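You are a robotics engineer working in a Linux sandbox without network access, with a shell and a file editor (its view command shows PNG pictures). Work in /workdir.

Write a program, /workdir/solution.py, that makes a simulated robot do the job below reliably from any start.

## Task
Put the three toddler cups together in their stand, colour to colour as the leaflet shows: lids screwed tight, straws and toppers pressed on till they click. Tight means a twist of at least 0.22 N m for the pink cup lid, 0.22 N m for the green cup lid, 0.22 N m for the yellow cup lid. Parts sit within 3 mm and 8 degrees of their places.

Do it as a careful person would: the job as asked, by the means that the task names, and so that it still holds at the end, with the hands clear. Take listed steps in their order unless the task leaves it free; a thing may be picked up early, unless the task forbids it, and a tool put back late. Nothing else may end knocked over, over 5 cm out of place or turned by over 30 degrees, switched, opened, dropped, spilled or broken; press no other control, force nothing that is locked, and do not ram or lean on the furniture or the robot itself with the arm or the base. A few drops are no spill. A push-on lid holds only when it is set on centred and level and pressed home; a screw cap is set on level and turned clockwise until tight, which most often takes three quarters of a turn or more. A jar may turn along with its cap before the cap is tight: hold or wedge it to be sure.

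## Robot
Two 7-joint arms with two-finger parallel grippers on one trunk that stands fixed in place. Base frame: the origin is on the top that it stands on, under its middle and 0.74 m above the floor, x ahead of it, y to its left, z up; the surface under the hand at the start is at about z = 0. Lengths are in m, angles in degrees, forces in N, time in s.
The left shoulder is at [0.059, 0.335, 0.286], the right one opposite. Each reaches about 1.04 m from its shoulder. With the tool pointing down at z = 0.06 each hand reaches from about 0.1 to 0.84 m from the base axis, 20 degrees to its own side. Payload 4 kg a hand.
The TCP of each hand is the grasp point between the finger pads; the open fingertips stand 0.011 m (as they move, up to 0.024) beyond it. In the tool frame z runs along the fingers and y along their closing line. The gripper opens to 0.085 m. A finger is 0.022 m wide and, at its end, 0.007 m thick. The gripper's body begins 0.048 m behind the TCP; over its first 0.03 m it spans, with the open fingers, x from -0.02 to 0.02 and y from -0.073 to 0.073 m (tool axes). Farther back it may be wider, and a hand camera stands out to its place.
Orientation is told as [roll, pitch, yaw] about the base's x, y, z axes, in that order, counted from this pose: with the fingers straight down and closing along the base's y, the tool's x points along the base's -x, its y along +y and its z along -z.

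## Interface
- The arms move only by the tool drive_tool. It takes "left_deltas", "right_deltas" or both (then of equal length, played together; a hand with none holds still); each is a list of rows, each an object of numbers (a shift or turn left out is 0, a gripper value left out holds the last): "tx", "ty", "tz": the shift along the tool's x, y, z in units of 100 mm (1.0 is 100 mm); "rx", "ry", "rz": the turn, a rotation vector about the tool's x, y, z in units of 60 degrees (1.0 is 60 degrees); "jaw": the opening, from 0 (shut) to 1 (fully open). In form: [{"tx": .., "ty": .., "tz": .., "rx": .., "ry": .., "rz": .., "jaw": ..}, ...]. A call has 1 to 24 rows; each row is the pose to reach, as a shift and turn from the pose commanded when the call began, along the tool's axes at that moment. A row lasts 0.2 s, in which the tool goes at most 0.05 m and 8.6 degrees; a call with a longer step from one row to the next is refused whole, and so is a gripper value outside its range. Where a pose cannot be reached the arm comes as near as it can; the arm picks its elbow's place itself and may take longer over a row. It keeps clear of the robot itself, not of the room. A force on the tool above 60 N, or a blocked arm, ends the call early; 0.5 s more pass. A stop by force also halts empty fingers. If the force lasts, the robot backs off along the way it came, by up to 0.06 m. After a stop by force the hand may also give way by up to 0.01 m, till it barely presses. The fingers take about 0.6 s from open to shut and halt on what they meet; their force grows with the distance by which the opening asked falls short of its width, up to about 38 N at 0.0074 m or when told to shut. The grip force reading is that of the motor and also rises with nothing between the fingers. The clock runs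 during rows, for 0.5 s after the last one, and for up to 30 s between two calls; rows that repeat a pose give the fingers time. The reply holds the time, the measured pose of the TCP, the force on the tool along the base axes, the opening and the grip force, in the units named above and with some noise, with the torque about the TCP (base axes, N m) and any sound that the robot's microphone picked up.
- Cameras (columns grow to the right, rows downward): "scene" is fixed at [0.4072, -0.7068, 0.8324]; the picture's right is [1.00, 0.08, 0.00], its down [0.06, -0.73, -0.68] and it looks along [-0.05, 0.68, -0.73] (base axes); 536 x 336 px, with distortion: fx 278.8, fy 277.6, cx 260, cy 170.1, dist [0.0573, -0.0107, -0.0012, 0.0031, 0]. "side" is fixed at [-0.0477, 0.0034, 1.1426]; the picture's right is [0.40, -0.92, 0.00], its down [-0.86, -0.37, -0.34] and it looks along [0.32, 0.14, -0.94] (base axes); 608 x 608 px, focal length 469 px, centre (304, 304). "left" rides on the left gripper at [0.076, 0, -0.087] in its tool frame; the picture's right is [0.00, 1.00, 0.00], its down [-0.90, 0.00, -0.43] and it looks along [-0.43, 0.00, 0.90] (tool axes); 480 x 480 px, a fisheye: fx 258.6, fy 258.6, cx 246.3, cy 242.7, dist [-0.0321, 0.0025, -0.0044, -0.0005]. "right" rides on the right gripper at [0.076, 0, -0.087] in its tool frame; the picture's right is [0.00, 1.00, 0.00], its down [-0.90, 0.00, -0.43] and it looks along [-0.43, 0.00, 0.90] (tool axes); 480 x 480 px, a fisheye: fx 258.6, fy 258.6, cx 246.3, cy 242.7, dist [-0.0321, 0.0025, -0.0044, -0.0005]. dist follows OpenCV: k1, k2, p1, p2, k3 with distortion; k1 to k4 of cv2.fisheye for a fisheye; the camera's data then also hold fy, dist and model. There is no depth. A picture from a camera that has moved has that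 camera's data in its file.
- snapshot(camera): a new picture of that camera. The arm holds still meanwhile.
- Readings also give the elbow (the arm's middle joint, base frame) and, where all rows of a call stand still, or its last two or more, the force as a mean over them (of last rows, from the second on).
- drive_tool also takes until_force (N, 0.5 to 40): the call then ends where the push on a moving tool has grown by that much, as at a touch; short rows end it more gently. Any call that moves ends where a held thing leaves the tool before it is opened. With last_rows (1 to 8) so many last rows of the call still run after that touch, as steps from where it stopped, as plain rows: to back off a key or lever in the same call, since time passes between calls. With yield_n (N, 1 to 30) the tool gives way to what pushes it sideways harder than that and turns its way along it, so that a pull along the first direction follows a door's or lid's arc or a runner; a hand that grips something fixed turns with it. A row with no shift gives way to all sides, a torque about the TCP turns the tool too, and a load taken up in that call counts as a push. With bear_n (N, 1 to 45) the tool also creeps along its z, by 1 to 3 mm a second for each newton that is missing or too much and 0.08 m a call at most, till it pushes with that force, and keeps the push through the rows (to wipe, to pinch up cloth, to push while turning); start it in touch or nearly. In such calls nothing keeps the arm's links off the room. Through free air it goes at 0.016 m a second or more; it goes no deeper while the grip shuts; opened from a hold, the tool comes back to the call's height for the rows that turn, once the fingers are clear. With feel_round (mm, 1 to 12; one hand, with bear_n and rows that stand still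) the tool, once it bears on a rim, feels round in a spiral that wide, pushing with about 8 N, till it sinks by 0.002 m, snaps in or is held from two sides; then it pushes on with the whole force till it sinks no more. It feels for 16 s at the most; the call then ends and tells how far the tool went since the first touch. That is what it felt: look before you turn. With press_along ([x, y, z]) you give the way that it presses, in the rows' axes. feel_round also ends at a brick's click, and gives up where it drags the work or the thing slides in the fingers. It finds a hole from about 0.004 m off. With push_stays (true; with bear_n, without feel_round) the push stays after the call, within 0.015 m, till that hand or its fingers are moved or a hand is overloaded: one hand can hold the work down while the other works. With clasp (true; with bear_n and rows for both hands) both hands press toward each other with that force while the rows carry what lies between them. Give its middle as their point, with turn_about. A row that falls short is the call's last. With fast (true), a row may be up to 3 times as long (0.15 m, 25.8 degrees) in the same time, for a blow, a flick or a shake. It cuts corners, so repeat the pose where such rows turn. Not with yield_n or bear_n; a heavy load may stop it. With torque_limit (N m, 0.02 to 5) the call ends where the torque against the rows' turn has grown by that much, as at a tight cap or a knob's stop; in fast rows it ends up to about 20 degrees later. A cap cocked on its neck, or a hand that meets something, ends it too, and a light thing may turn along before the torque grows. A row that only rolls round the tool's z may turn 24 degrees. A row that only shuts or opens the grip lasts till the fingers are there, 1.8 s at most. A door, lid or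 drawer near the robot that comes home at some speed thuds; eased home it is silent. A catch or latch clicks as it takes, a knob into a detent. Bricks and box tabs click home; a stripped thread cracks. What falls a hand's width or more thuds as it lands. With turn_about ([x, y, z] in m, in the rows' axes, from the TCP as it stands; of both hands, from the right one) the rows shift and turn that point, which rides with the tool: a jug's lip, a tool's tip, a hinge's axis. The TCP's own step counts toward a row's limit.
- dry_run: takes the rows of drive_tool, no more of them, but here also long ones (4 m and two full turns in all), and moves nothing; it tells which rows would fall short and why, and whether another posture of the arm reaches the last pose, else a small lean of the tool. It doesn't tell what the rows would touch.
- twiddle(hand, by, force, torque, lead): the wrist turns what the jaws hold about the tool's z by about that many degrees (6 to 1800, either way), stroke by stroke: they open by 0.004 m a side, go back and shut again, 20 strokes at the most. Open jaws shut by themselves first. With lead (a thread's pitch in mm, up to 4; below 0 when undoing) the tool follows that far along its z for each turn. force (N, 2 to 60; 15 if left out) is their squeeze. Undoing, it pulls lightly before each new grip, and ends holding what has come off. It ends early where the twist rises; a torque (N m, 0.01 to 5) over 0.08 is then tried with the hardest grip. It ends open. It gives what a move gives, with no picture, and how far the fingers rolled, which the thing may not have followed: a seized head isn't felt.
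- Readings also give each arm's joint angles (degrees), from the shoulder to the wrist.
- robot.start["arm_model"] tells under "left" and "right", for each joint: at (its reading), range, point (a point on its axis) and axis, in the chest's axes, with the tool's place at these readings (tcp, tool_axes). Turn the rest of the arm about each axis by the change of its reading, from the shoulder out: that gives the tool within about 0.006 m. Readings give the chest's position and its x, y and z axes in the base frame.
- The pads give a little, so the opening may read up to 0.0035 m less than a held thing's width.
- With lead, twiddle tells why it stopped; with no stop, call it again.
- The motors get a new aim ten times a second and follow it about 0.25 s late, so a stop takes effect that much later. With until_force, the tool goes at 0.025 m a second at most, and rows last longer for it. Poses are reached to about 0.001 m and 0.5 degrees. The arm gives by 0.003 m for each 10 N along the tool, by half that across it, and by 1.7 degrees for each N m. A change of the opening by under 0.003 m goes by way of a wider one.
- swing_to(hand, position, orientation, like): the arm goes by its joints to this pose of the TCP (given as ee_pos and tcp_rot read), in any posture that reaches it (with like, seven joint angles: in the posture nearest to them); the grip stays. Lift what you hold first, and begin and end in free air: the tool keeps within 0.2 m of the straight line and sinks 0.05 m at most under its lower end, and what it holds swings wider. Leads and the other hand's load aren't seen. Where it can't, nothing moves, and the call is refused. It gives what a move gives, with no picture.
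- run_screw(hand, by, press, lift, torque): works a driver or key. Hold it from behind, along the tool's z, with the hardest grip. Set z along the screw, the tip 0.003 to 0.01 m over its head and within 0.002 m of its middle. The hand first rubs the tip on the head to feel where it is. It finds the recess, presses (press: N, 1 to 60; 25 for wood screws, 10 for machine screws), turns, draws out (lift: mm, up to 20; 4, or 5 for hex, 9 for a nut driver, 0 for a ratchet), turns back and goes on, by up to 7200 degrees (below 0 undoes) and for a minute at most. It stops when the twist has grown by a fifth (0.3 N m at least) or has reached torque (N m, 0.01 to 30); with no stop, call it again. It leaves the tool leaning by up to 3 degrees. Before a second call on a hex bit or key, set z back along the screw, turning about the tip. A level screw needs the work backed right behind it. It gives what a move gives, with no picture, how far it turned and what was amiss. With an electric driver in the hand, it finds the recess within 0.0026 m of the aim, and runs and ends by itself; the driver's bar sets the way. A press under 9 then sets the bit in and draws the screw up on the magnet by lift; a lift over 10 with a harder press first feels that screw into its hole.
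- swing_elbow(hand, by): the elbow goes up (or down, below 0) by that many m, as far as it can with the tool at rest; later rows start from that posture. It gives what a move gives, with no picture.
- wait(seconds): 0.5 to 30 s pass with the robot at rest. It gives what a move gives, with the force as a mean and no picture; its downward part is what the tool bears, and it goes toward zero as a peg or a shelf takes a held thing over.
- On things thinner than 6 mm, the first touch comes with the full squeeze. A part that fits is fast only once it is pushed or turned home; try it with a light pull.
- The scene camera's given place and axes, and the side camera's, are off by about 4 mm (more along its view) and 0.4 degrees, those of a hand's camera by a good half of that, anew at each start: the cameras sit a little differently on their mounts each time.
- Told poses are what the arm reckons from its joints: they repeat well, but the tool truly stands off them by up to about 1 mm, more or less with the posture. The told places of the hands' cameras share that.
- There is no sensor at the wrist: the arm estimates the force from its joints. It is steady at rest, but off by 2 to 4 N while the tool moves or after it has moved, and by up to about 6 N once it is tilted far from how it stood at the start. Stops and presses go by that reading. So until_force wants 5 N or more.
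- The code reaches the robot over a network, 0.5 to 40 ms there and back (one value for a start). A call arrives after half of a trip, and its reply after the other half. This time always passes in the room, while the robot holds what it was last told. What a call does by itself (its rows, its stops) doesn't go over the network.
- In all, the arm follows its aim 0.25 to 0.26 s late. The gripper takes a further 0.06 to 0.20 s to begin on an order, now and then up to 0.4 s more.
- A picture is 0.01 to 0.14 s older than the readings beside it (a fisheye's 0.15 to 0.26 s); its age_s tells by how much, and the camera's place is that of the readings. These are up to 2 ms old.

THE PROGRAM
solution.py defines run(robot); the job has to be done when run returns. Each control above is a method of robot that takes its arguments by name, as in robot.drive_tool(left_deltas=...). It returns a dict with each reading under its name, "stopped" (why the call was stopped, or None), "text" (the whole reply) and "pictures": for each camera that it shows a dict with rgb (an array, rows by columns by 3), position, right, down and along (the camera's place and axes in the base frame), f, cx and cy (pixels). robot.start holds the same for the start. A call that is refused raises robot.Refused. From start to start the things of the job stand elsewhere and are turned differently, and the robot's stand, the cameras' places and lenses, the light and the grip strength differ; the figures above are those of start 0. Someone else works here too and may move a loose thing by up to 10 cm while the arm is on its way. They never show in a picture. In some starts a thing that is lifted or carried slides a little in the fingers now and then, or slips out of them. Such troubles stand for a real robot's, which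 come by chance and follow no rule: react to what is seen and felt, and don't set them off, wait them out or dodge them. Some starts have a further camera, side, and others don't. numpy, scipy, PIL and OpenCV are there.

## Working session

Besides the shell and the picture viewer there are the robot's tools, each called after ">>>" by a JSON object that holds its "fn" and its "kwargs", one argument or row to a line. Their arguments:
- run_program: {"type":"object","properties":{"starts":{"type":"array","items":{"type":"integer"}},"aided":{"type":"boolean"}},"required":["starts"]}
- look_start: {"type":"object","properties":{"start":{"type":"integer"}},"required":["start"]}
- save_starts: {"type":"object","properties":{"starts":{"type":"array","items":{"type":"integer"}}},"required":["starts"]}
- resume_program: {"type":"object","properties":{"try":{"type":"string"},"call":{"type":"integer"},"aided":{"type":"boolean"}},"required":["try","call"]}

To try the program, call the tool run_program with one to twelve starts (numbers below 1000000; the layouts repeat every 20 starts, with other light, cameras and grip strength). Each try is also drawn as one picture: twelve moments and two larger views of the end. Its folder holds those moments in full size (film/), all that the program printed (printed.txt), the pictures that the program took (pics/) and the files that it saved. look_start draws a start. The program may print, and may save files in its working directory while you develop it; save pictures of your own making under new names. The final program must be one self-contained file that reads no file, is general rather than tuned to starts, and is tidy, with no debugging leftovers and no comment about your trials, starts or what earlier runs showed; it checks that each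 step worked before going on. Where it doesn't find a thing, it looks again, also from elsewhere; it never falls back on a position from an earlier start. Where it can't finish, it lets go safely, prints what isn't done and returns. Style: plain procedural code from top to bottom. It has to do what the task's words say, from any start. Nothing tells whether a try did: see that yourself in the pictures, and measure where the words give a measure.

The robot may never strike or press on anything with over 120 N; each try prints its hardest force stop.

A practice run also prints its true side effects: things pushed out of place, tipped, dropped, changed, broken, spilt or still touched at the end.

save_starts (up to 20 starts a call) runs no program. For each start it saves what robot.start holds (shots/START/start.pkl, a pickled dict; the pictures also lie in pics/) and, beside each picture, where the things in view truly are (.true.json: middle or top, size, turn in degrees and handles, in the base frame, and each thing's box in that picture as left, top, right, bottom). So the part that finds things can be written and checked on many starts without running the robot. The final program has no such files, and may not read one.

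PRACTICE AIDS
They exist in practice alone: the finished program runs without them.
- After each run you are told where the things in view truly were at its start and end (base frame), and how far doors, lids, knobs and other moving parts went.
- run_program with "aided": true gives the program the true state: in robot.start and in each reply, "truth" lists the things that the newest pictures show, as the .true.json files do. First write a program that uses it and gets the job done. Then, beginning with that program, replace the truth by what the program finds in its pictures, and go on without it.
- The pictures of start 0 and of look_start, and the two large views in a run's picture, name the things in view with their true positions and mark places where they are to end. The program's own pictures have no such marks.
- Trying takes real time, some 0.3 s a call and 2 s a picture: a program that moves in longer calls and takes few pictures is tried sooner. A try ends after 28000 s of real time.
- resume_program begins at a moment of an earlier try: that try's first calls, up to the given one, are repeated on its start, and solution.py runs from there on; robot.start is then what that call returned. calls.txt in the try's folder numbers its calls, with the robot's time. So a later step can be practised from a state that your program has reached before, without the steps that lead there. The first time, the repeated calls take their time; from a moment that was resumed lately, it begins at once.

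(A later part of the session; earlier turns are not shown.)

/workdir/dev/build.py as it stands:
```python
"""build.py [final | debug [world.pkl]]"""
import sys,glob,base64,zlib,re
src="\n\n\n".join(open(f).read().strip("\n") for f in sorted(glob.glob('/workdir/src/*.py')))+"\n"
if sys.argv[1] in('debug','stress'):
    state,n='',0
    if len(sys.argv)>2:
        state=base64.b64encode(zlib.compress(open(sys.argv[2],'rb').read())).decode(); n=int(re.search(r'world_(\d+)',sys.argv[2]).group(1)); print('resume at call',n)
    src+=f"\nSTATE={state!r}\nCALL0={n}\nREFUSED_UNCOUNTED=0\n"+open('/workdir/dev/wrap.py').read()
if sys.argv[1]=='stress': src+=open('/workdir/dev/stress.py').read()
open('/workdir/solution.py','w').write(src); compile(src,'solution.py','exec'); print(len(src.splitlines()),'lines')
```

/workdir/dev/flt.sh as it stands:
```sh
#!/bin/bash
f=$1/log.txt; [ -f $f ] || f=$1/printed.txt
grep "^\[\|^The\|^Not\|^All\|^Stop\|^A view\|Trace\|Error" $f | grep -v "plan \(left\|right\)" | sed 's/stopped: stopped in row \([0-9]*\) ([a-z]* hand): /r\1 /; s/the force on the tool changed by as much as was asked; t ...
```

>>> {"fn": "run_program", "kwargs": {
  "starts": [300,302,304,305,307,310,311,314,317],
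  "aided": true
}}

```text
start 300: the program ran to its end; ended at 948 s after 604 calls; force stops 0; side effects: none; picture: runs/023_start300/film.png
truly, at the start (base frame, m): bamboo cup stand middle [0.351, 0.143, 0.013], turned -77.0 degrees; pink cup boot middle [0.248, 0.377, 0.021], turned 39.0 degrees; pink toddler cup middle [0.14, 0.262, 0.048], turned -18.0 degrees; straw seal middle [0.358, -0.394, 0.017], turned 155.0 degrees; green cup boot middle [0.25, 0.545, 0.021], turned -5.0 degrees; green toddler cup middle [0.338, 0.544, 0.052], turned -34.0 degrees; straw seal middle [0.185, -0.311, 0.018], turned -32.0 degrees; yellow cup boot middle [0.146, 0.505, 0.017], turned 26.0 degrees; yellow toddler cup middle [0.458, 0.453, 0.052], turned -109.0 degrees; straw seal middle [0.577, -0.328, 0.015], turned 180.0 degrees; pink cup lid middle [0.329, -0.257, 0.023], turned 43.0 degrees; pink drinking straw middle [0.583, -0.241, 0.026], turned 148.0 degrees; rabbit topper middle [0.464, 0.585, 0.032], turned 68.0 degrees; green cup lid middle [0.373, -0.101, 0.019], turned 76.0 degrees; green drinking straw middle [0.293, -0.348, 0.03], turned 134.0 degrees; frog topper middle [0.402, 0.571, 0.026], turned -178.0 degrees
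truly, at the end (base frame, m): bamboo cup stand middle [0.351, 0.143, 0.013], turned -77.0 degrees; pink cup boot middle [0.248, 0.377, 0.021], turned 39.0 degrees; pink toddler cup middle [0.14, 0.262, 0.048], turned -18.0 degrees; straw seal middle [0.357, 0.145, 0.079], turned 144.0 degrees; green cup boot middle [0.357, 0.145, 0.032], turned -149.0 degrees; green toddler cup middle [0.358, 0.145, 0.066], turned -176.0 degrees; straw seal middle [0.185, -0.311, 0.018], turned -32.0 degrees; yellow cup boot middle [0.146, 0.505, 0.017], turned 26.0 degrees; yellow toddler cup middle [0.46, 0.453, 0.052], turned -107.0 degrees; straw seal middle [0.577, -0.328, 0.015], turned 180.0 degrees; pink cup lid middle [0.329, -0.257, 0.023], turned 43.0 degrees; pink drinking straw middle [0.583, -0.241, 0.026], turned 148.0 degrees; rabbit topper middle [0.464, 0.585, 0.032], turned 68.0 degrees; green cup lid middle [0.358, 0.145, 0.12], turned -170.0 degrees; green drinking straw middle [0.358, 0.145, 0.155], turned 133.0 degrees; frog topper middle [0.358, 0.145, 0.188], turned 111.0 degrees
stress green ['straw', 'topper', 'seal', 'cup'] False
[117 217s] green cup: the held thing left the tool (forced)
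[214 368s] green seal: the held thing left the tool (forced)
[421 676s] green straw: the held thing left the tool (forced)
[524 826s] green topper: the held thing left the tool (forced)
[604 948s] Not done: pink boot, yellow boot, pink cup, yellow cup, pink seal, yellow seal, pink lid, yellow lid, pink str

start 302: the program ran to its end; ended at 1059 s after 657 calls; force stops 0; side effects: none; picture: runs/023_start302/film.png
truly, at the start (base frame, m): bamboo cup stand middle [0.308, -0.083, 0.013], turned -96.0 degrees; pink cup boot middle [0.263, 0.303, 0.021], turned -5.0 degrees; pink toddler cup middle [0.434, 0.268, 0.052], turned 64.0 degrees; straw seal middle [0.141, -0.146, 0.015], turned -35.0 degrees; green cup boot middle [0.317, 0.226, 0.021], turned -90.0 degrees; green toddler cup middle [0.451, 0.365, 0.052], turned 114.0 degrees; straw seal middle [0.403, -0.376, 0.019], turned 101.0 degrees; yellow cup boot middle [0.318, 0.402, 0.021], turned -90.0 degrees; yellow toddler cup middle [0.343, 0.152, 0.048], turned 5.0 degrees; straw seal middle [0.422, -0.578, 0.015], turned -88.0 degrees; pink cup lid middle [0.295, -0.45, 0.023], turned -162.0 degrees; pink drinking straw middle [0.508, -0.52, 0.026], turned -98.0 degrees; rabbit topper middle [0.112, 0.229, 0.028], turned -137.0 degrees; green cup lid middle [0.279, -0.353, 0.023], turned -2.0 degrees; green drinking straw middle [0.18, -0.352, 0.03], turned 82.0 degrees; frog topper middle [0.217, 0.235, 0.026], turned -59.0 degrees
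truly, at the end (base frame, m): bamboo cup stand middle [0.308, -0.083, 0.013], turned -96.0 degrees; pink cup boot middle [0.324, 0.016, 0.032], turned -61.0 degrees; pink toddler cup middle [0.324, 0.017, 0.066], turned 100.0 degrees; straw seal middle [0.141, -0.146, 0.015], turned -35.0 degrees; green cup boot middle [0.317, 0.227, 0.021], turned -90.0 degrees; green toddler cup middle [0.451, 0.365, 0.052], turned 114.0 degrees; straw seal middle [0.402, -0.37, 0.019], turned 101.0 degrees; yellow cup boot middle [0.318, 0.403, 0.021], turned -90.0 degrees; yellow toddler cup middle [0.343, 0.152, 0.048], turned 5.0 degrees; straw seal middle [0.324, 0.018, 0.079], turned 108.0 degrees; pink cup lid middle [0.324, 0.017, 0.12], turned -3.0 degrees; pink drinking straw middle [0.324, 0.017, 0.155], turned -23.0 degrees; rabbit topper middle [0.324, 0.017, 0.195], turned -162.0 degrees; green cup lid middle [0.279, -0.353, 0.023], turned -2.0 degrees; green drinking straw middle [0.18, -0.352, 0.03], turned 82.0 degrees; frog topper middle [0.217, 0.235, 0.026], turned -59.0 degrees
stress pink ['cup', 'lid', 'boot', 'topper'] True
[78 166s] pink boot: the held thing left the tool (forced)
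[174 314s] pink cup: the held thing left the tool (forced)
[309 522s] pink lid: the held thing left the tool (forced)
[516 824s] pink topper: the held thing left the tool (forced)
[657 1059s] Not done: green boot, yellow boot, green cup, yellow cup, green seal, yellow seal, green lid, yellow lid, gree

start 304: the program ran to its end; ended at 1154 s after 743 calls; force stops 0; side effects: none; picture: runs/023_start304/film.png
truly, at the start (base frame, m): bamboo cup stand middle [0.321, 0.125, 0.013], turned 77.0 degrees; pink cup boot middle [0.301, 0.456, 0.021], turned 72.0 degrees; pink toddler cup middle [0.575, 0.423, 0.048], turned -133.0 degrees; straw seal middle [0.163, -0.051, 0.015], turned 82.0 degrees; green cup boot middle [0.382, 0.388, 0.021], turned -90.0 degrees; green toddler cup middle [0.477, 0.369, 0.052], turned -78.0 degrees; straw seal middle [0.519, -0.262, 0.017], turned -119.0 degrees; yellow cup boot middle [0.149, 0.531, 0.017], turned 3.0 degrees; yellow toddler cup middle [0.465, 0.525, 0.052], turned -55.0 degrees; straw seal middle [0.291, -0.29, 0.019], turned -156.0 degrees; pink cup lid middle [0.374, -0.431, 0.019], turned 26.0 degrees; pink drinking straw middle [0.157, -0.272, 0.026], turned 82.0 degrees; rabbit topper middle [0.174, 0.301, 0.028], turned 125.0 degrees; green cup lid middle [0.36, -0.087, 0.019], turned 101.0 degrees; green drinking straw middle [0.282, -0.426, 0.026], turned -151.0 degrees; frog topper middle [0.145, 0.442, 0.022], turned 40.0 degrees
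truly, at the end (base frame, m): bamboo cup stand middle [0.321, 0.125, 0.013], turned 77.0 degrees; pink cup boot middle [0.293, 0.03, 0.032], turned 5.0 degrees; pink toddler cup middle [0.293, 0.031, 0.066], turned 154.0 degrees; straw seal middle [0.292, 0.031, 0.079], turned -13.0 degrees; green cup boot middle [0.382, 0.388, 0.021], turned -89.0 degrees; green toddler cup middle [0.477, 0.369, 0.052], turned -78.0 degrees; straw seal middle [0.522, -0.263, 0.017], turned -119.0 degrees; yellow cup boot middle [0.149, 0.531, 0.017], turned 3.0 degrees; yellow toddler cup middle [0.465, 0.525, 0.052], turned -55.0 degrees; straw seal middle [0.293, -0.292, 0.019], turned -161.0 degrees; pink cup lid middle [0.293, 0.031, 0.12], turned -109.0 degrees; pink drinking straw middle [0.293, 0.031, 0.155], turned -12.0 degrees; rabbit topper middle [0.293, 0.031, 0.195], turned 95.0 degrees; green cup lid middle [0.363, -0.089, 0.019], turned 98.0 degrees; green drinking straw middle [0.282, -0.426, 0.026], turned -151.0 degrees; frog topper middle [0.145, 0.442, 0.022], turned 40.0 degrees
stress pink ['cup', 'straw', 'boot', 'seal'] True
[76 162s] pink boot: the held thing left the tool (forced)
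[173 307s] pink cup: the held thing left the tool (forced)
[271 462s] pink seal: the held thing left the tool (forced)
[335 556s] pink seal: stopped (right hand): the held thing left the tool; the commanded pose is now the measured one
[544 858s] pink straw: the held thing left the tool (forced)
[743 1154s] Not done: green boot, yellow boot, green cup, yellow cup, green seal, yellow seal, green lid, yellow lid, gree

start 305: the program ran to its end; ended at 1211 s after 742 calls; force stops 0; side effects: none; picture: runs/023_start305/film.png
truly, at the start (base frame, m): bamboo cup stand middle [0.273, -0.05, 0.013], turned -90.0 degrees; pink cup boot middle [0.518, 0.277, 0.017], turned 158.0 degrees; pink toddler cup middle [0.214, 0.407, 0.052], turned 15.0 degrees; straw seal middle [0.481, -0.308, 0.02], turned 61.0 degrees; green cup boot middle [0.407, 0.326, 0.021], turned 112.0 degrees; green toddler cup middle [0.32, 0.334, 0.052], turned -136.0 degrees; straw seal middle [0.274, -0.535, 0.022], turned -123.0 degrees; yellow cup boot middle [0.151, 0.137, 0.017], turned -13.0 degrees; yellow toddler cup middle [0.546, 0.378, 0.048], turned 10.0 degrees; straw seal middle [0.193, -0.581, 0.015], turned -94.0 degrees; pink cup lid middle [0.058, -0.234, 0.019], turned -113.0 degrees; pink drinking straw middle [0.457, -0.459, 0.03], turned 35.0 degrees; rabbit topper middle [0.3, 0.139, 0.028], turned 29.0 degrees; green cup lid middle [0.158, -0.085, 0.019], turned 160.0 degrees; green drinking straw middle [0.158, -0.368, 0.03], turned -41.0 degrees; frog topper middle [0.108, 0.067, 0.022], turned -114.0 degrees
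truly, at the end (base frame, m): bamboo cup stand middle [0.273, -0.05, 0.013], turned -90.0 degrees; pink cup boot middle [0.279, 0.051, 0.032], turned 147.0 degrees; pink toddler cup middle [0.279, 0.051, 0.066], turned -26.0 degrees; straw seal middle [0.438, -0.356, 0.023], turned 65.0 degrees; green cup boot middle [0.407, 0.326, 0.021], turned 112.0 degrees; green toddler cup middle [0.32, 0.334, 0.052], turned -136.0 degrees; straw seal middle [0.274, -0.536, 0.022], turned -123.0 degrees; yellow cup boot middle [0.151, 0.137, 0.017], turned -13.0 degrees; yellow toddler cup middle [0.546, 0.378, 0.048], turned 10.0 degrees; straw seal middle [0.279, 0.052, 0.079], turned -92.0 degrees; pink cup lid middle [0.279, 0.051, 0.12], turned -16.0 degrees; pink drinking straw middle [0.279, 0.051, 0.155], turned 108.0 degrees; rabbit topper middle [0.279, 0.051, 0.195], turned -19.0 degrees; green cup lid middle [0.158, -0.085, 0.019], turned 160.0 degrees; green drinking straw middle [0.158, -0.368, 0.03], turned -41.0 degrees; frog topper middle [0.108, 0.067, 0.022], turned -114.0 degrees
stress pink ['boot', 'cup', 'topper', 'seal'] False
[76 162s] pink boot: the held thing left the tool (forced)
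[173 324s] pink cup: the held thing left the tool (forced)
[275 493s] pink seal: the held thing left the tool (forced)
[527 888s] pink straw: stopped (right hand): the held thing left the tool; the commanded pose is now the measured one
[654 1076s] pink topper: the held thing left the tool (forced)
[742 1211s] Not done: green boot, yellow boot, green cup, yellow cup, green seal, yellow seal, green lid, yellow lid, gree

start 307: the program ran to its end; ended at 1081 s after 576 calls; force stops 0; side effects: none; picture: runs/023_start307/film.png
truly, at the start (base frame, m): bamboo cup stand middle [0.339, 0.05, 0.013], turned -94.0 degrees; pink cup boot middle [0.358, 0.415, 0.021], turned -90.0 degrees; pink toddler cup middle [0.489, 0.324, 0.052], turned -84.0 degrees; straw seal middle [0.547, -0.432, 0.017], turned -111.0 degrees; green cup boot middle [0.397, 0.249, 0.017], turned 89.0 degrees; green toddler cup middle [0.29, 0.343, 0.052], turned -179.0 degrees; straw seal middle [0.407, -0.313, 0.019], turned -107.0 degrees; yellow cup boot middle [0.358, 0.503, 0.021], turned -90.0 degrees; yellow toddler cup middle [0.453, 0.428, 0.052], turned -18.0 degrees; straw seal middle [0.237, -0.415, 0.022], turned -159.0 degrees; pink cup lid middle [0.321, -0.33, 0.023], turned -89.0 degrees; pink drinking straw middle [0.209, -0.124, 0.026], turned -138.0 degrees; rabbit topper middle [0.234, 0.494, 0.032], turned -25.0 degrees; green cup lid middle [0.572, -0.324, 0.019], turned 134.0 degrees; green drinking straw middle [0.397, -0.419, 0.03], turned 33.0 degrees; frog topper middle [0.559, 0.317, 0.022], turned -51.0 degrees
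truly, at the end (base frame, m): bamboo cup stand middle [0.339, 0.05, 0.013], turned -94.0 degrees; pink cup boot middle [0.351, 0.149, 0.032], turned -134.0 degrees; pink toddler cup middle [0.351, 0.148, 0.066], turned -114.0 degrees; straw seal middle [0.547, -0.432, 0.017], turned -111.0 degrees; green cup boot middle [0.397, 0.249, 0.017], turned 89.0 degrees; green toddler cup middle [0.29, 0.343, 0.052], turned -179.0 degrees; straw seal middle [0.407, -0.313, 0.019], turned -107.0 degrees; yellow cup boot middle [0.358, 0.503, 0.021], turned -90.0 degrees; yellow toddler cup middle [0.453, 0.428, 0.052], turned -18.0 degrees; straw seal middle [0.237, -0.415, 0.022], turned -159.0 degrees; pink cup lid middle [0.321, -0.33, 0.023], turned -89.0 degrees; pink drinking straw middle [0.209, -0.124, 0.026], turned -138.0 degrees; rabbit topper middle [0.234, 0.494, 0.032], turned -25.0 degrees; green cup lid middle [0.572, -0.324, 0.019], turned 134.0 degrees; green drinking straw middle [0.397, -0.419, 0.03], turned 33.0 degrees; frog topper middle [0.559, 0.317, 0.022], turned -51.0 degrees
stress pink ['lid', 'boot', 'straw', 'topper'] False
[126 254s] pink boot: the held thing left the tool (forced)
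[292 536s] pink seal: it can't be found or reached
[377 697s] pink seal: it can't be found or reached
[415 746s] pink seal: it can't be found or reached
[453 813s] pink seal: it can't be found or reached
[526 975s] pink seal: it can't be found or reached
[575 1066s] pink seal: it can't be found or reached
[576 1081s] Not done: green boot, yellow boot, green cup, yellow cup, pink seal, green seal, yellow seal, pink lid, green

start 310: the program ran to its end; ended at 877 s after 566 calls; force stops 0; side effects: none; picture: runs/023_start310/film.png
truly, at the start (base frame, m): bamboo cup stand middle [0.334, 0.094, 0.013], turned -108.0 degrees; pink cup boot middle [0.36, 0.393, 0.021], turned 75.0 degrees; pink toddler cup middle [0.277, 0.456, 0.052], turned -103.0 degrees; straw seal middle [0.541, -0.248, 0.017], turned -74.0 degrees; green cup boot middle [0.28, 0.3, 0.017], turned -100.0 degrees; green toddler cup middle [0.567, 0.461, 0.048], turned 63.0 degrees; straw seal middle [0.486, -0.185, 0.019], turned 173.0 degrees; yellow cup boot middle [0.469, 0.557, 0.021], turned 129.0 degrees; yellow toddler cup middle [0.596, 0.57, 0.048], turned 167.0 degrees; straw seal middle [0.502, -0.354, 0.017], turned 72.0 degrees; pink cup lid middle [0.348, -0.294, 0.023], turned 157.0 degrees; pink drinking straw middle [0.41, -0.098, 0.026], turned -157.0 degrees; rabbit topper middle [0.462, 0.351, 0.032], turned 5.0 degrees; green cup lid middle [0.171, 0.088, 0.019], turned 43.0 degrees; green drinking straw middle [0.274, -0.387, 0.03], turned -65.0 degrees; frog topper middle [0.164, 0.496, 0.022], turned -37.0 degrees
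truly, at the end (base frame, m): bamboo cup stand middle [0.334, 0.094, 0.013], turned -108.0 degrees; pink cup boot middle [0.369, 0.188, 0.032], turned 36.0 degrees; pink toddler cup middle [0.369, 0.188, 0.066], turned -157.0 degrees; straw seal middle [0.368, 0.188, 0.079], turned 128.0 degrees; green cup boot middle [0.28, 0.3, 0.017], turned -100.0 degrees; green toddler cup middle [0.567, 0.461, 0.048], turned 63.0 degrees; straw seal middle [0.486, -0.185, 0.019], turned 173.0 degrees; yellow cup boot middle [0.469, 0.557, 0.021], turned 129.0 degrees; yellow toddler cup middle [0.596, 0.57, 0.048], turned 167.0 degrees; straw seal middle [0.502, -0.354, 0.017], turned 72.0 degrees; pink cup lid middle [0.369, 0.188, 0.12], turned -104.0 degrees; pink drinking straw middle [0.369, 0.188, 0.155], turned -126.0 degrees; rabbit topper middle [0.369, 0.188, 0.195], turned -25.0 degrees; green cup lid middle [0.171, 0.088, 0.019], turned 43.0 degrees; green drinking straw middle [0.274, -0.387, 0.03], turned -65.0 degrees; frog topper middle [0.164, 0.496, 0.022], turned -37.0 degrees
stress pink ['straw', 'boot', 'cup', 'seal'] True
[86 170s] pink boot: the held thing left the tool (forced)
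[185 318s] pink cup: the held thing left the tool (forced)
[425 688s] pink straw: the held thing left the tool (forced)
[566 877s] Not done: green boot, yellow boot, green cup, yellow cup, green seal, yellow seal, green lid, yellow lid, gree

start 311: the program ran to its end; ended at 1186 s after 725 calls; force stops 0; side effects: none; picture: runs/023_start311/film.png
truly, at the start (base frame, m): bamboo cup stand middle [0.329, 0.047, 0.013], turned -80.0 degrees; pink cup boot middle [0.159, 0.234, 0.017], turned -176.0 degrees; pink toddler cup middle [0.297, 0.47, 0.052], turned -63.0 degrees; straw seal middle [0.354, -0.407, 0.018], turned 167.0 degrees; green cup boot middle [0.578, 0.394, 0.017], turned 97.0 degrees; green toddler cup middle [0.494, 0.534, 0.052], turned -79.0 degrees; straw seal middle [0.513, -0.275, 0.019], turned -5.0 degrees; yellow cup boot middle [0.162, 0.493, 0.017], turned 82.0 degrees; yellow toddler cup middle [0.405, 0.433, 0.052], turned 74.0 degrees; straw seal middle [0.289, -0.225, 0.019], turned -101.0 degrees; pink cup lid middle [0.563, -0.398, 0.019], turned 115.0 degrees; pink drinking straw middle [0.141, -0.268, 0.026], turned 105.0 degrees; rabbit topper middle [0.345, 0.541, 0.032], turned 79.0 degrees; green cup lid middle [0.158, -0.018, 0.019], turned -60.0 degrees; green drinking straw middle [0.222, -0.39, 0.03], turned -147.0 degrees; frog topper middle [0.403, 0.281, 0.022], turned -170.0 degrees
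truly, at the end (base frame, m): bamboo cup stand middle [0.329, 0.047, 0.013], turned -80.0 degrees; pink cup boot middle [0.159, 0.234, 0.017], turned -176.0 degrees; pink toddler cup middle [0.297, 0.47, 0.052], turned -63.0 degrees; straw seal middle [0.354, -0.407, 0.018], turned 167.0 degrees; green cup boot middle [0.334, 0.049, 0.032], turned 31.0 degrees; green toddler cup middle [0.335, 0.049, 0.066], turned 132.0 degrees; straw seal middle [0.49, -0.284, 0.019], turned 120.0 degrees; yellow cup boot middle [0.162, 0.493, 0.017], turned 82.0 degrees; yellow toddler cup middle [0.405, 0.433, 0.052], turned 74.0 degrees; straw seal middle [0.334, 0.049, 0.079], turned -115.0 degrees; pink cup lid middle [0.563, -0.398, 0.019], turned 115.0 degrees; pink drinking straw middle [0.141, -0.268, 0.026], turned 105.0 degrees; rabbit topper middle [0.345, 0.541, 0.032], turned 79.0 degrees; green cup lid middle [0.335, 0.049, 0.12], turned 89.0 degrees; green drinking straw middle [0.335, 0.049, 0.155], turned -83.0 degrees; frog topper middle [0.335, 0.049, 0.188], turned 145.0 degrees
stress green ['lid', 'seal', 'straw', 'boot'] False
[77 159s] green boot: the held thing left the tool (forced)
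[200 351s] green seal: it can't be found or reached
[259 447s] green seal: the held thing left the tool (forced)
[305 527s] green seal: it can't be found or reached
[412 705s] green lid: the held thing left the tool (forced)
[587 981s] green straw: the held thing left the tool (forced)
[725 1186s] Not done: pink boot, yellow boot, pink cup, yellow cup, pink seal, yellow seal, pink lid, yellow lid, pink str

start 314: the program ran to its end; ended at 1296 s after 797 calls; force stops 0; side effects: none; picture: runs/023_start314/film.png
truly, at the start (base frame, m): bamboo cup stand middle [0.273, 0.15, 0.013], turned -90.0 degrees; pink cup boot middle [0.112, 0.583, 0.017], turned 115.0 degrees; pink toddler cup middle [0.254, 0.343, 0.048], turned -11.0 degrees; straw seal middle [0.264, -0.134, 0.019], turned -130.0 degrees; green cup boot middle [0.379, 0.417, 0.021], turned -138.0 degrees; green toddler cup middle [0.416, 0.585, 0.052], turned -61.0 degrees; straw seal middle [0.328, -0.373, 0.017], turned -159.0 degrees; yellow cup boot middle [0.277, 0.525, 0.021], turned 55.0 degrees; yellow toddler cup middle [0.522, 0.449, 0.048], turned 9.0 degrees; straw seal middle [0.08, -0.209, 0.015], turned -146.0 degrees; pink cup lid middle [0.53, -0.204, 0.019], turned -93.0 degrees; pink drinking straw middle [0.175, 0.086, 0.026], turned -136.0 degrees; rabbit topper middle [0.233, 0.628, 0.032], turned 50.0 degrees; green cup lid middle [0.202, -0.051, 0.019], turned -4.0 degrees; green drinking straw middle [0.237, -0.397, 0.011], turned 180.0 degrees; frog topper middle [0.386, 0.507, 0.026], turned -66.0 degrees
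truly, at the end (base frame, m): bamboo cup stand middle [0.276, 0.15, 0.013], turned -90.0 degrees; pink cup boot middle [0.112, 0.583, 0.017], turned 115.0 degrees; pink toddler cup middle [0.251, 0.346, 0.048], turned -10.0 degrees; straw seal middle [0.264, -0.134, 0.019], turned -130.0 degrees; green cup boot middle [0.281, 0.151, 0.032], turned -139.0 degrees; green toddler cup middle [0.281, 0.152, 0.066], turned 155.0 degrees; straw seal middle [0.328, -0.373, 0.017], turned -159.0 degrees; yellow cup boot middle [0.277, 0.525, 0.021], turned 55.0 degrees; yellow toddler cup middle [0.522, 0.449, 0.048], turned 9.0 degrees; straw seal middle [0.282, 0.152, 0.079], turned -103.0 degrees; pink cup lid middle [0.53, -0.204, 0.019], turned -93.0 degrees; pink drinking straw middle [0.175, 0.086, 0.026], turned -136.0 degrees; rabbit topper middle [0.233, 0.628, 0.032], turned 50.0 degrees; green cup lid middle [0.281, 0.152, 0.12], turned 119.0 degrees; green drinking straw middle [0.281, 0.152, 0.155], turned 94.0 degrees; frog topper middle [0.281, 0.152, 0.188], turned -51.0 degrees
stress green ['cup', 'boot', 'seal', 'topper'] True
[76 165s] green boot: the held thing left the tool (forced)
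[151 284s] green boot: stopped in row 1 (left hand): the held thing left the tool; the commanded pose is now the measured
[248 446s] green cup: the held thing left the tool (forced)
[338 589s] green seal: it can't be found or reached
[397 686s] green seal: the held thing left the tool (forced)
[423 724s] green seal: there is no room for the hand
[660 1085s] green topper: the held thing left the tool (forced)
[797 1296s] Not done: pink boot, yellow boot, pink cup, yellow cup, pink seal, yellow seal, pink lid, yellow lid, pink str

start 317: the program ran to its end; ended at 1171 s after 737 calls; force stops 0; side effects: none; picture: runs/023_start317/film.png
truly, at the start (base frame, m): bamboo cup stand middle [0.383, 0.12, 0.013], turned -91.0 degrees; pink cup boot middle [0.264, 0.555, 0.021], turned 175.0 degrees; pink toddler cup middle [0.233, 0.442, 0.052], turned -170.0 degrees; straw seal middle [0.514, -0.259, 0.019], turned 115.0 degrees; green cup boot middle [0.566, 0.436, 0.017], turned -69.0 degrees; green toddler cup middle [0.35, 0.568, 0.052], turned -75.0 degrees; straw seal middle [0.206, -0.392, 0.02], turned 123.0 degrees; yellow cup boot middle [0.163, 0.566, 0.017], turned -171.0 degrees; yellow toddler cup middle [0.381, 0.388, 0.052], turned -5.0 degrees; straw seal middle [0.231, -0.175, 0.022], turned -121.0 degrees; pink cup lid middle [0.316, -0.372, 0.023], turned -97.0 degrees; pink drinking straw middle [0.408, -0.11, 0.009], turned -170.0 degrees; rabbit topper middle [0.267, 0.295, 0.028], turned 69.0 degrees; green cup lid middle [0.196, 0.011, 0.019], turned -178.0 degrees; green drinking straw middle [0.361, -0.095, 0.026], turned 117.0 degrees; frog topper middle [0.208, 0.281, 0.022], turned -35.0 degrees
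truly, at the end (base frame, m): bamboo cup stand middle [0.383, 0.12, 0.013], turned -91.0 degrees; pink cup boot middle [0.264, 0.555, 0.021], turned 175.0 degrees; pink toddler cup middle [0.233, 0.442, 0.052], turned -170.0 degrees; straw seal middle [0.388, 0.12, 0.079], turned 39.0 degrees; green cup boot middle [0.388, 0.119, 0.032], turned -116.0 degrees; green toddler cup middle [0.388, 0.119, 0.066], turned 135.0 degrees; straw seal middle [0.206, -0.392, 0.02], turned 123.0 degrees; yellow cup boot middle [0.163, 0.566, 0.017], turned -171.0 degrees; yellow toddler cup middle [0.381, 0.388, 0.052], turned -5.0 degrees; straw seal middle [0.231, -0.175, 0.022], turned -121.0 degrees; pink cup lid middle [0.316, -0.372, 0.023], turned -97.0 degrees; pink drinking straw middle [0.408, -0.11, 0.009], turned -170.0 degrees; rabbit topper middle [0.267, 0.295, 0.028], turned 69.0 degrees; green cup lid middle [0.388, 0.119, 0.12], turned -53.0 degrees; green drinking straw middle [0.388, 0.119, 0.155], turned 27.0 degrees; frog topper middle [0.388, 0.119, 0.188], turned -65.0 degrees
stress green ['cup', 'straw', 'boot', 'lid'] True
[76 163s] green boot: the held thing left the tool (forced)
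[173 315s] green cup: the held thing left the tool (forced)
[355 599s] green lid: the held thing left the tool (forced)
[524 859s] green straw: the held thing left the tool (forced)
[737 1171s] Not done: pink boot, yellow boot, pink cup, yellow cup, pink seal, yellow seal, pink lid, yellow lid, pink str
```

```bash
cd /workdir
dev/flt.sh runs/023_start307 220 | sed -n 1,200p | grep -v "stand True\|gripped" | cut -c1-330 | head -120
```

```text
[44 68s] route right 0.02 False 2 cpu 0.0
[48 80s] calibrate right [ 3.3761 -0.7191  0.4218 -2.5537 -2.6531 -3.6511] [  0.3453   0.0495 266.2377]
[58 112s] calibrate left [ 0.9939 -0.9347  0.9181  1.4966 -0.537   1.0735] [  0.3449   0.0497 266.2336]
[58 112s] stock cpu 26 [  0.3449   0.0496 266.1925] pboot:0.84t0 gboot:0.93t0 yboot:0.94t0 pcup:0.86t0 gcup:0.87t0 ycup:0.84t0 pseal:MISSING gseal:MISSING yseal:MISSING plid:0.57t0 glid:MISSING ylid:0.68t0 pstraw:0.65t0 
[58 112s] --- SURVEY
[95 185s] --- INSPECT pink seal 0.32846176361310675
[102 207s] route left 0.02 False 2 cpu 0.0
[106 215s] measure 3 score 0.23 [0.3875 0.4871 0.0179] no truth
[106 215s] inspected 0 None 
[106 215s] stock cpu 25 [  0.3451   0.0495 266.1034] pboot:0.84t0 gboot:0.93t0 yboot:0.94t0 pcup:0.86t0 gcup:0.87t0 ycup:0.84t0 pseal:MISSING gseal:MISSING yseal:MISSING plid:0.57t0 glid:MISSING ylid:0.68t0 pstraw:0.65t0
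[106 215s] === FIT pink boot try 1 (array([0.3579, 0.4149, 0.0208]), array([0., 0., 1.]))
[107 230s] route left 0.02 False 2 cpu 0.0
[111 235s] measure 1 score 0.95 [0.3572 0.4144 0.0208] err [-0.8 -0.6 -0.2] tilt 0.0/0
[111 235s] route left 0.02 False 2 cpu 0.0
[115 239s] measure 2 score 0.80 [0.3576 0.4146 0.0208] err [-0.4 -0.4 -0.2] tilt 0.0/0
[122 249s] route left 0.02 False 3 cpu 0.1
[123 250s] !!! FORCED DROP pink boot (array([0.3581, 0.416 , 0.0742]), array([0.0027, 0.0082, 1.    ]))
[126 254s] PRINT pink boot: the held thing left the tool (forced)
[127 255s] === FIT pink boot try 2 None
[127 255s] --- SURVEY
[165 299s] --- INSPECT pink seal 0.35697941157071245
[169 330s] route left 0.02 False 2 cpu 0.0
[173 336s] route left 0.02 False 2 cpu 0.0
[177 346s] measure 3 score 0.28 [0.1987 0.5362 0.0228] no truth
[177 346s] inspected 0 None 
[177 346s] --- INSPECT green seal 0.31018868243578923
[177 346s] route left 0.02 False 2 cpu 0.0
[184 361s] route left 0.02 False 2 cpu 0.0
[188 370s] measure 3 score 0.10 [0.6096 0.2654 0.0191] no truth
[188 370s] inspected 0 None 
[188 370s] --- INSPECT pink seal 0.25991080569014613
[188 370s] route left 0.02 False 2 cpu 0.0
[192 388s] route left 0.02 False 2 cpu 0.0
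[196 393s] route left 0.02 False 2 cpu 0.0
[200 401s] measure 3 score 0.00 [0.4813 0.4443 0.0198] no truth
[200 401s] inspected 0.3916935081934206 [0.5166 0.3077 0.0221] no truth
[200 401s] stock cpu 46 [  0.345    0.0496 266.1992] pboot:0.83t0 gboot:0.92t0 yboot:0.94t0 pcup:0.87t0 gcup:0.88t0 ycup:0.86t0 pseal:0.39t56 gseal:MISSING yseal:MISSING plid:0.57t0 glid:MISSING ylid:0.57t0 pstraw:0.54t0
[201 408s] route left 0.02 False 2 cpu 0.0
[205 412s] measure 1 score 0.95 [0.3581 0.4149 0.0208] err [-0.9 -1.1 -0.2] tilt 0.0/0
[205 412s] route left 0.02 False 2 cpu 0.0
[209 416s] GONE [('pink boot', array([0.3015, 0.4331, 0.0208]))]
[209 416s] route left 0.02 False 2 cpu 0.0
[213 422s] measure 1 score 0.93 [0.2984 0.4337 0.0208] err [-2.6 -0.3 -0.2] tilt 0.0/0
[213 422s] route left 0.02 False 2 cpu 0.0
[217 427s] measure 2 score 0.90 [0.3012 0.4329 0.0208] err [ 0.2 -1.1 -0.2] tilt 0.0/0
[220 430s] measure 2 score 0.97 [0.3016 0.4331 0.0208] err [ 0.6 -0.9 -0.2] tilt 0.0/0
[227 440s] route left 0.02 False 3 cpu 0.1
[232 448s] in hand w 0.0576  [0. 0. 0.] 0.0 err [-0.   0.1 -0.6] tilt 0.1/0
[232 448s] seat True [0.3511 0.1487 0.014 ] 
[232 448s] route left 0.02 False 2 cpu 0.0
[236 452s] in hand w 0.0576  [0. 0. 0.] 0.0 err [ 0.2 -0.1 -0.4] tilt 0.1/0
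[236 452s] seat True [0.3511 0.1487 0.014 ] 
[242 460s]    left {'until_force': 7} r20 TOUCH [] pos [0.3545, 0.1481, 0.0516] F [0.6, -1.5, 0.9] 
[242 460s] insert True foot [0.3513 0.1489 0.0147] F [0.6, -1.5, 0.9]
[246 464s] stack pink boot True score 0.82 [0.3514 0.1486 0.014 ] off ring [ 0.3 -0.1] err [ 0.4 -0.4 -1.2] tilt 0.0/0
[246 464s] === FIT pink cup try 1 (array([0.4886, 0.3234, 0.051 ]), array([0., 0., 1.]))
[247 465s] route left 0.02 False 2 cpu 0.1
[251 472s] measure 1 score 0.89 [0.489 0.324 0.051] err [ 0.  0. -1.] tilt 0.0/0
[254 474s] measure 2 score 0.88 [0.489 0.324 0.051] err [-0.  0. -1.] tilt 0.0/0
[261 484s] route left 0.02 False 3 cpu 0.3
[266 492s] in hand w 0.0517  [0. 0. 0.] 0.0 err [ 0.3 -0.3 -0.9] tilt 0.1/0
[266 492s] stand False [  0.3444   0.0489 266.1484]
[266 492s] stack pink boot True score 0.74 [0.3514 0.1487 0.014 ] off ring [ 0.3 -0. ] err [ 0.4 -0.3 -1.2] tilt 0.0/0
[266 492s] seat True [0.3514 0.1487 0.018 ] err [ 0.4 -0.3 -1.2] tilt 0.0/0
[266 492s] route left 0.02 False 2 cpu 0.0
[270 496s] in hand w 0.0517  [0. 0. 0.] 0.0 err [-0.5 -0.3 -0.2] tilt 0.1/0
[270 496s] stand False [  0.3444   0.0489 266.1484]
[270 496s] stack pink boot True score 0.74 [0.3514 0.1487 0.014 ] off ring [0.3 0. ] err [ 0.4 -0.3 -1.2] tilt 0.0/0
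[270 496s] seat True [0.3514 0.1487 0.018 ] err [ 0.4 -0.3 -1.2] tilt 0.0/0
[276 509s]    left {'until_force': 7} r14 TOUCH [] pos [0.351, 0.1482, 0.095] F [1.4, -1.6, 1.3] 
[276 509s] insert True foot [0.351  0.1482 0.0183] F [1.4, -1.6, 1.3]
[280 512s] stack pink cup True score 0.80 [0.3511 0.1476 0.018 ] off ring [-0.  -1.1] err [ 0.1 -0.4 -1. ] tilt 0.0/0
[280 512s] === FIT pink seal try 1 (array([0.5166, 0.3077, 0.0221]), array([-0.073 , -0.8263,  0.5584]))
[280 512s] plan NONE cpu 0.2
[280 512s] === FIT pink seal try 2 (array([0.5166, 0.3077, 0.0221]), array([-0.073 , -0.8263,  0.5584]))
[280 512s] plan NONE cpu 0.2
[280 512s] --- INSPECT pink seal 0.3916935081934206
[284 519s] route left 0.02 False 2 cpu 0.0
[288 526s] route left 0.02 False 2 cpu 0.0
[292 536s] measure 3 score 0.06 [0.5166 0.3077 0.0221] no truth
[292 536s] inspected 0 None 
[292 536s] PRINT pink seal: it can't be found or reached
[292 536s] === FIT pink seal try 3 None
[292 536s] --- SURVEY
[329 580s] --- INSPECT pink seal 0.33999294776877537
[333 605s] route left 0.02 False 2 cpu 0.0
[337 611s] route left 0.02 False 2 cpu 0.1
[341 620s] measure 3 score -0.00 [0.5591 0.2567 0.0165] no truth
[341 620s] inspected 0 None 
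[341 620s] --- INSPECT yellow straw 0.3864255382696382
[345 631s] route right 0.02 False 2 cpu 0.0
[349 636s] route right 0.02 False 2 cpu 0.0
[353 643s] measure 3 score 0.32 [ 0.1887 -0.0159  0.0258] no truth
[353 643s] inspected 0 None 
[353 643s] --- INSPECT yellow straw 0.3864141345491384
[353 643s] route right 0.02 False 2 cpu 0.0
[357 657s] route right 0.02 False 2 cpu 0.0
[361 662s] route right 0.02 False 2 cpu 0.0
[365 670s] measure 3 score 0.32 [ 0.1886 -0.016   0.0258] no truth
[365 670s] inspected 0 None 
[365 670s] --- INSPECT yellow straw 0.38640675074196895
[365 670s] route right 0.02 False 2 cpu 0.0
[369 684s] route right 0.02 False 2 cpu 0.0
[373 689s] route right 0.02 False 2 cpu 0.0
[377 697s] measure 3 score 0.32 [ 0.1886 -0.016   0.0258] no truth
[377 697s] inspected 0 None 
[377 697s] stock cpu 41 [  0.345    0.0497 266.26  ] gboot:0.93t0 yboot:0.94t0 gcup:0.89t0 ycup:0.84t0 pseal:MISSING gseal:MISSING yseal:MISSING plid:0.56t0 glid:MISSING ylid:0.70t0 pstraw:0.56t0 gstraw:0.45t0 ystraw:MIS
[377 697s] PRINT pink seal: it can't be found or reached
[377 697s] === FIT pink seal try 4 None
[377 697s] --- SURVEY
[415 746s] stock cpu 24 [  0.345    0.0496 266.2995] gboot:0.93t0 yboot:0.94t0 gcup:0.87t0 ycup:0.86t0 pseal:MISSING gseal:MISSING yseal:MISSING plid:0.52t0 glid:MISSING ylid:0.67t0 pstraw:0.60t0 gstraw:0.47t0 ystraw:0.5
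[415 746s] PRINT pink seal: it can't be found or reached
[415 746s] === FIT pink seal try 5 None
[415 746s] --- SURVEY
[453 813s] stock cpu 18 [  0.345    0.0496 266.2239] gboot:0.90t0 yboot:0.93t0 gcup:0.87t0 ycup:0.86t0 pseal:MISSING gseal:MISSING yseal:MISSING plid:0.58t0 glid:MISSING ylid:0.70t0 pstraw:0.63t0 gstraw:0.42t0 ystraw:0.4
[453 813s] PRINT pink seal: it can't be found or reached
[453 813s] === FIT pink seal try 6 None
[453 813s] --- SURVEY
[491 875s] --- INSPECT yellow straw 0.36955733418018677
[494 901s] route right 0.02 False 2 cpu 0.0
```

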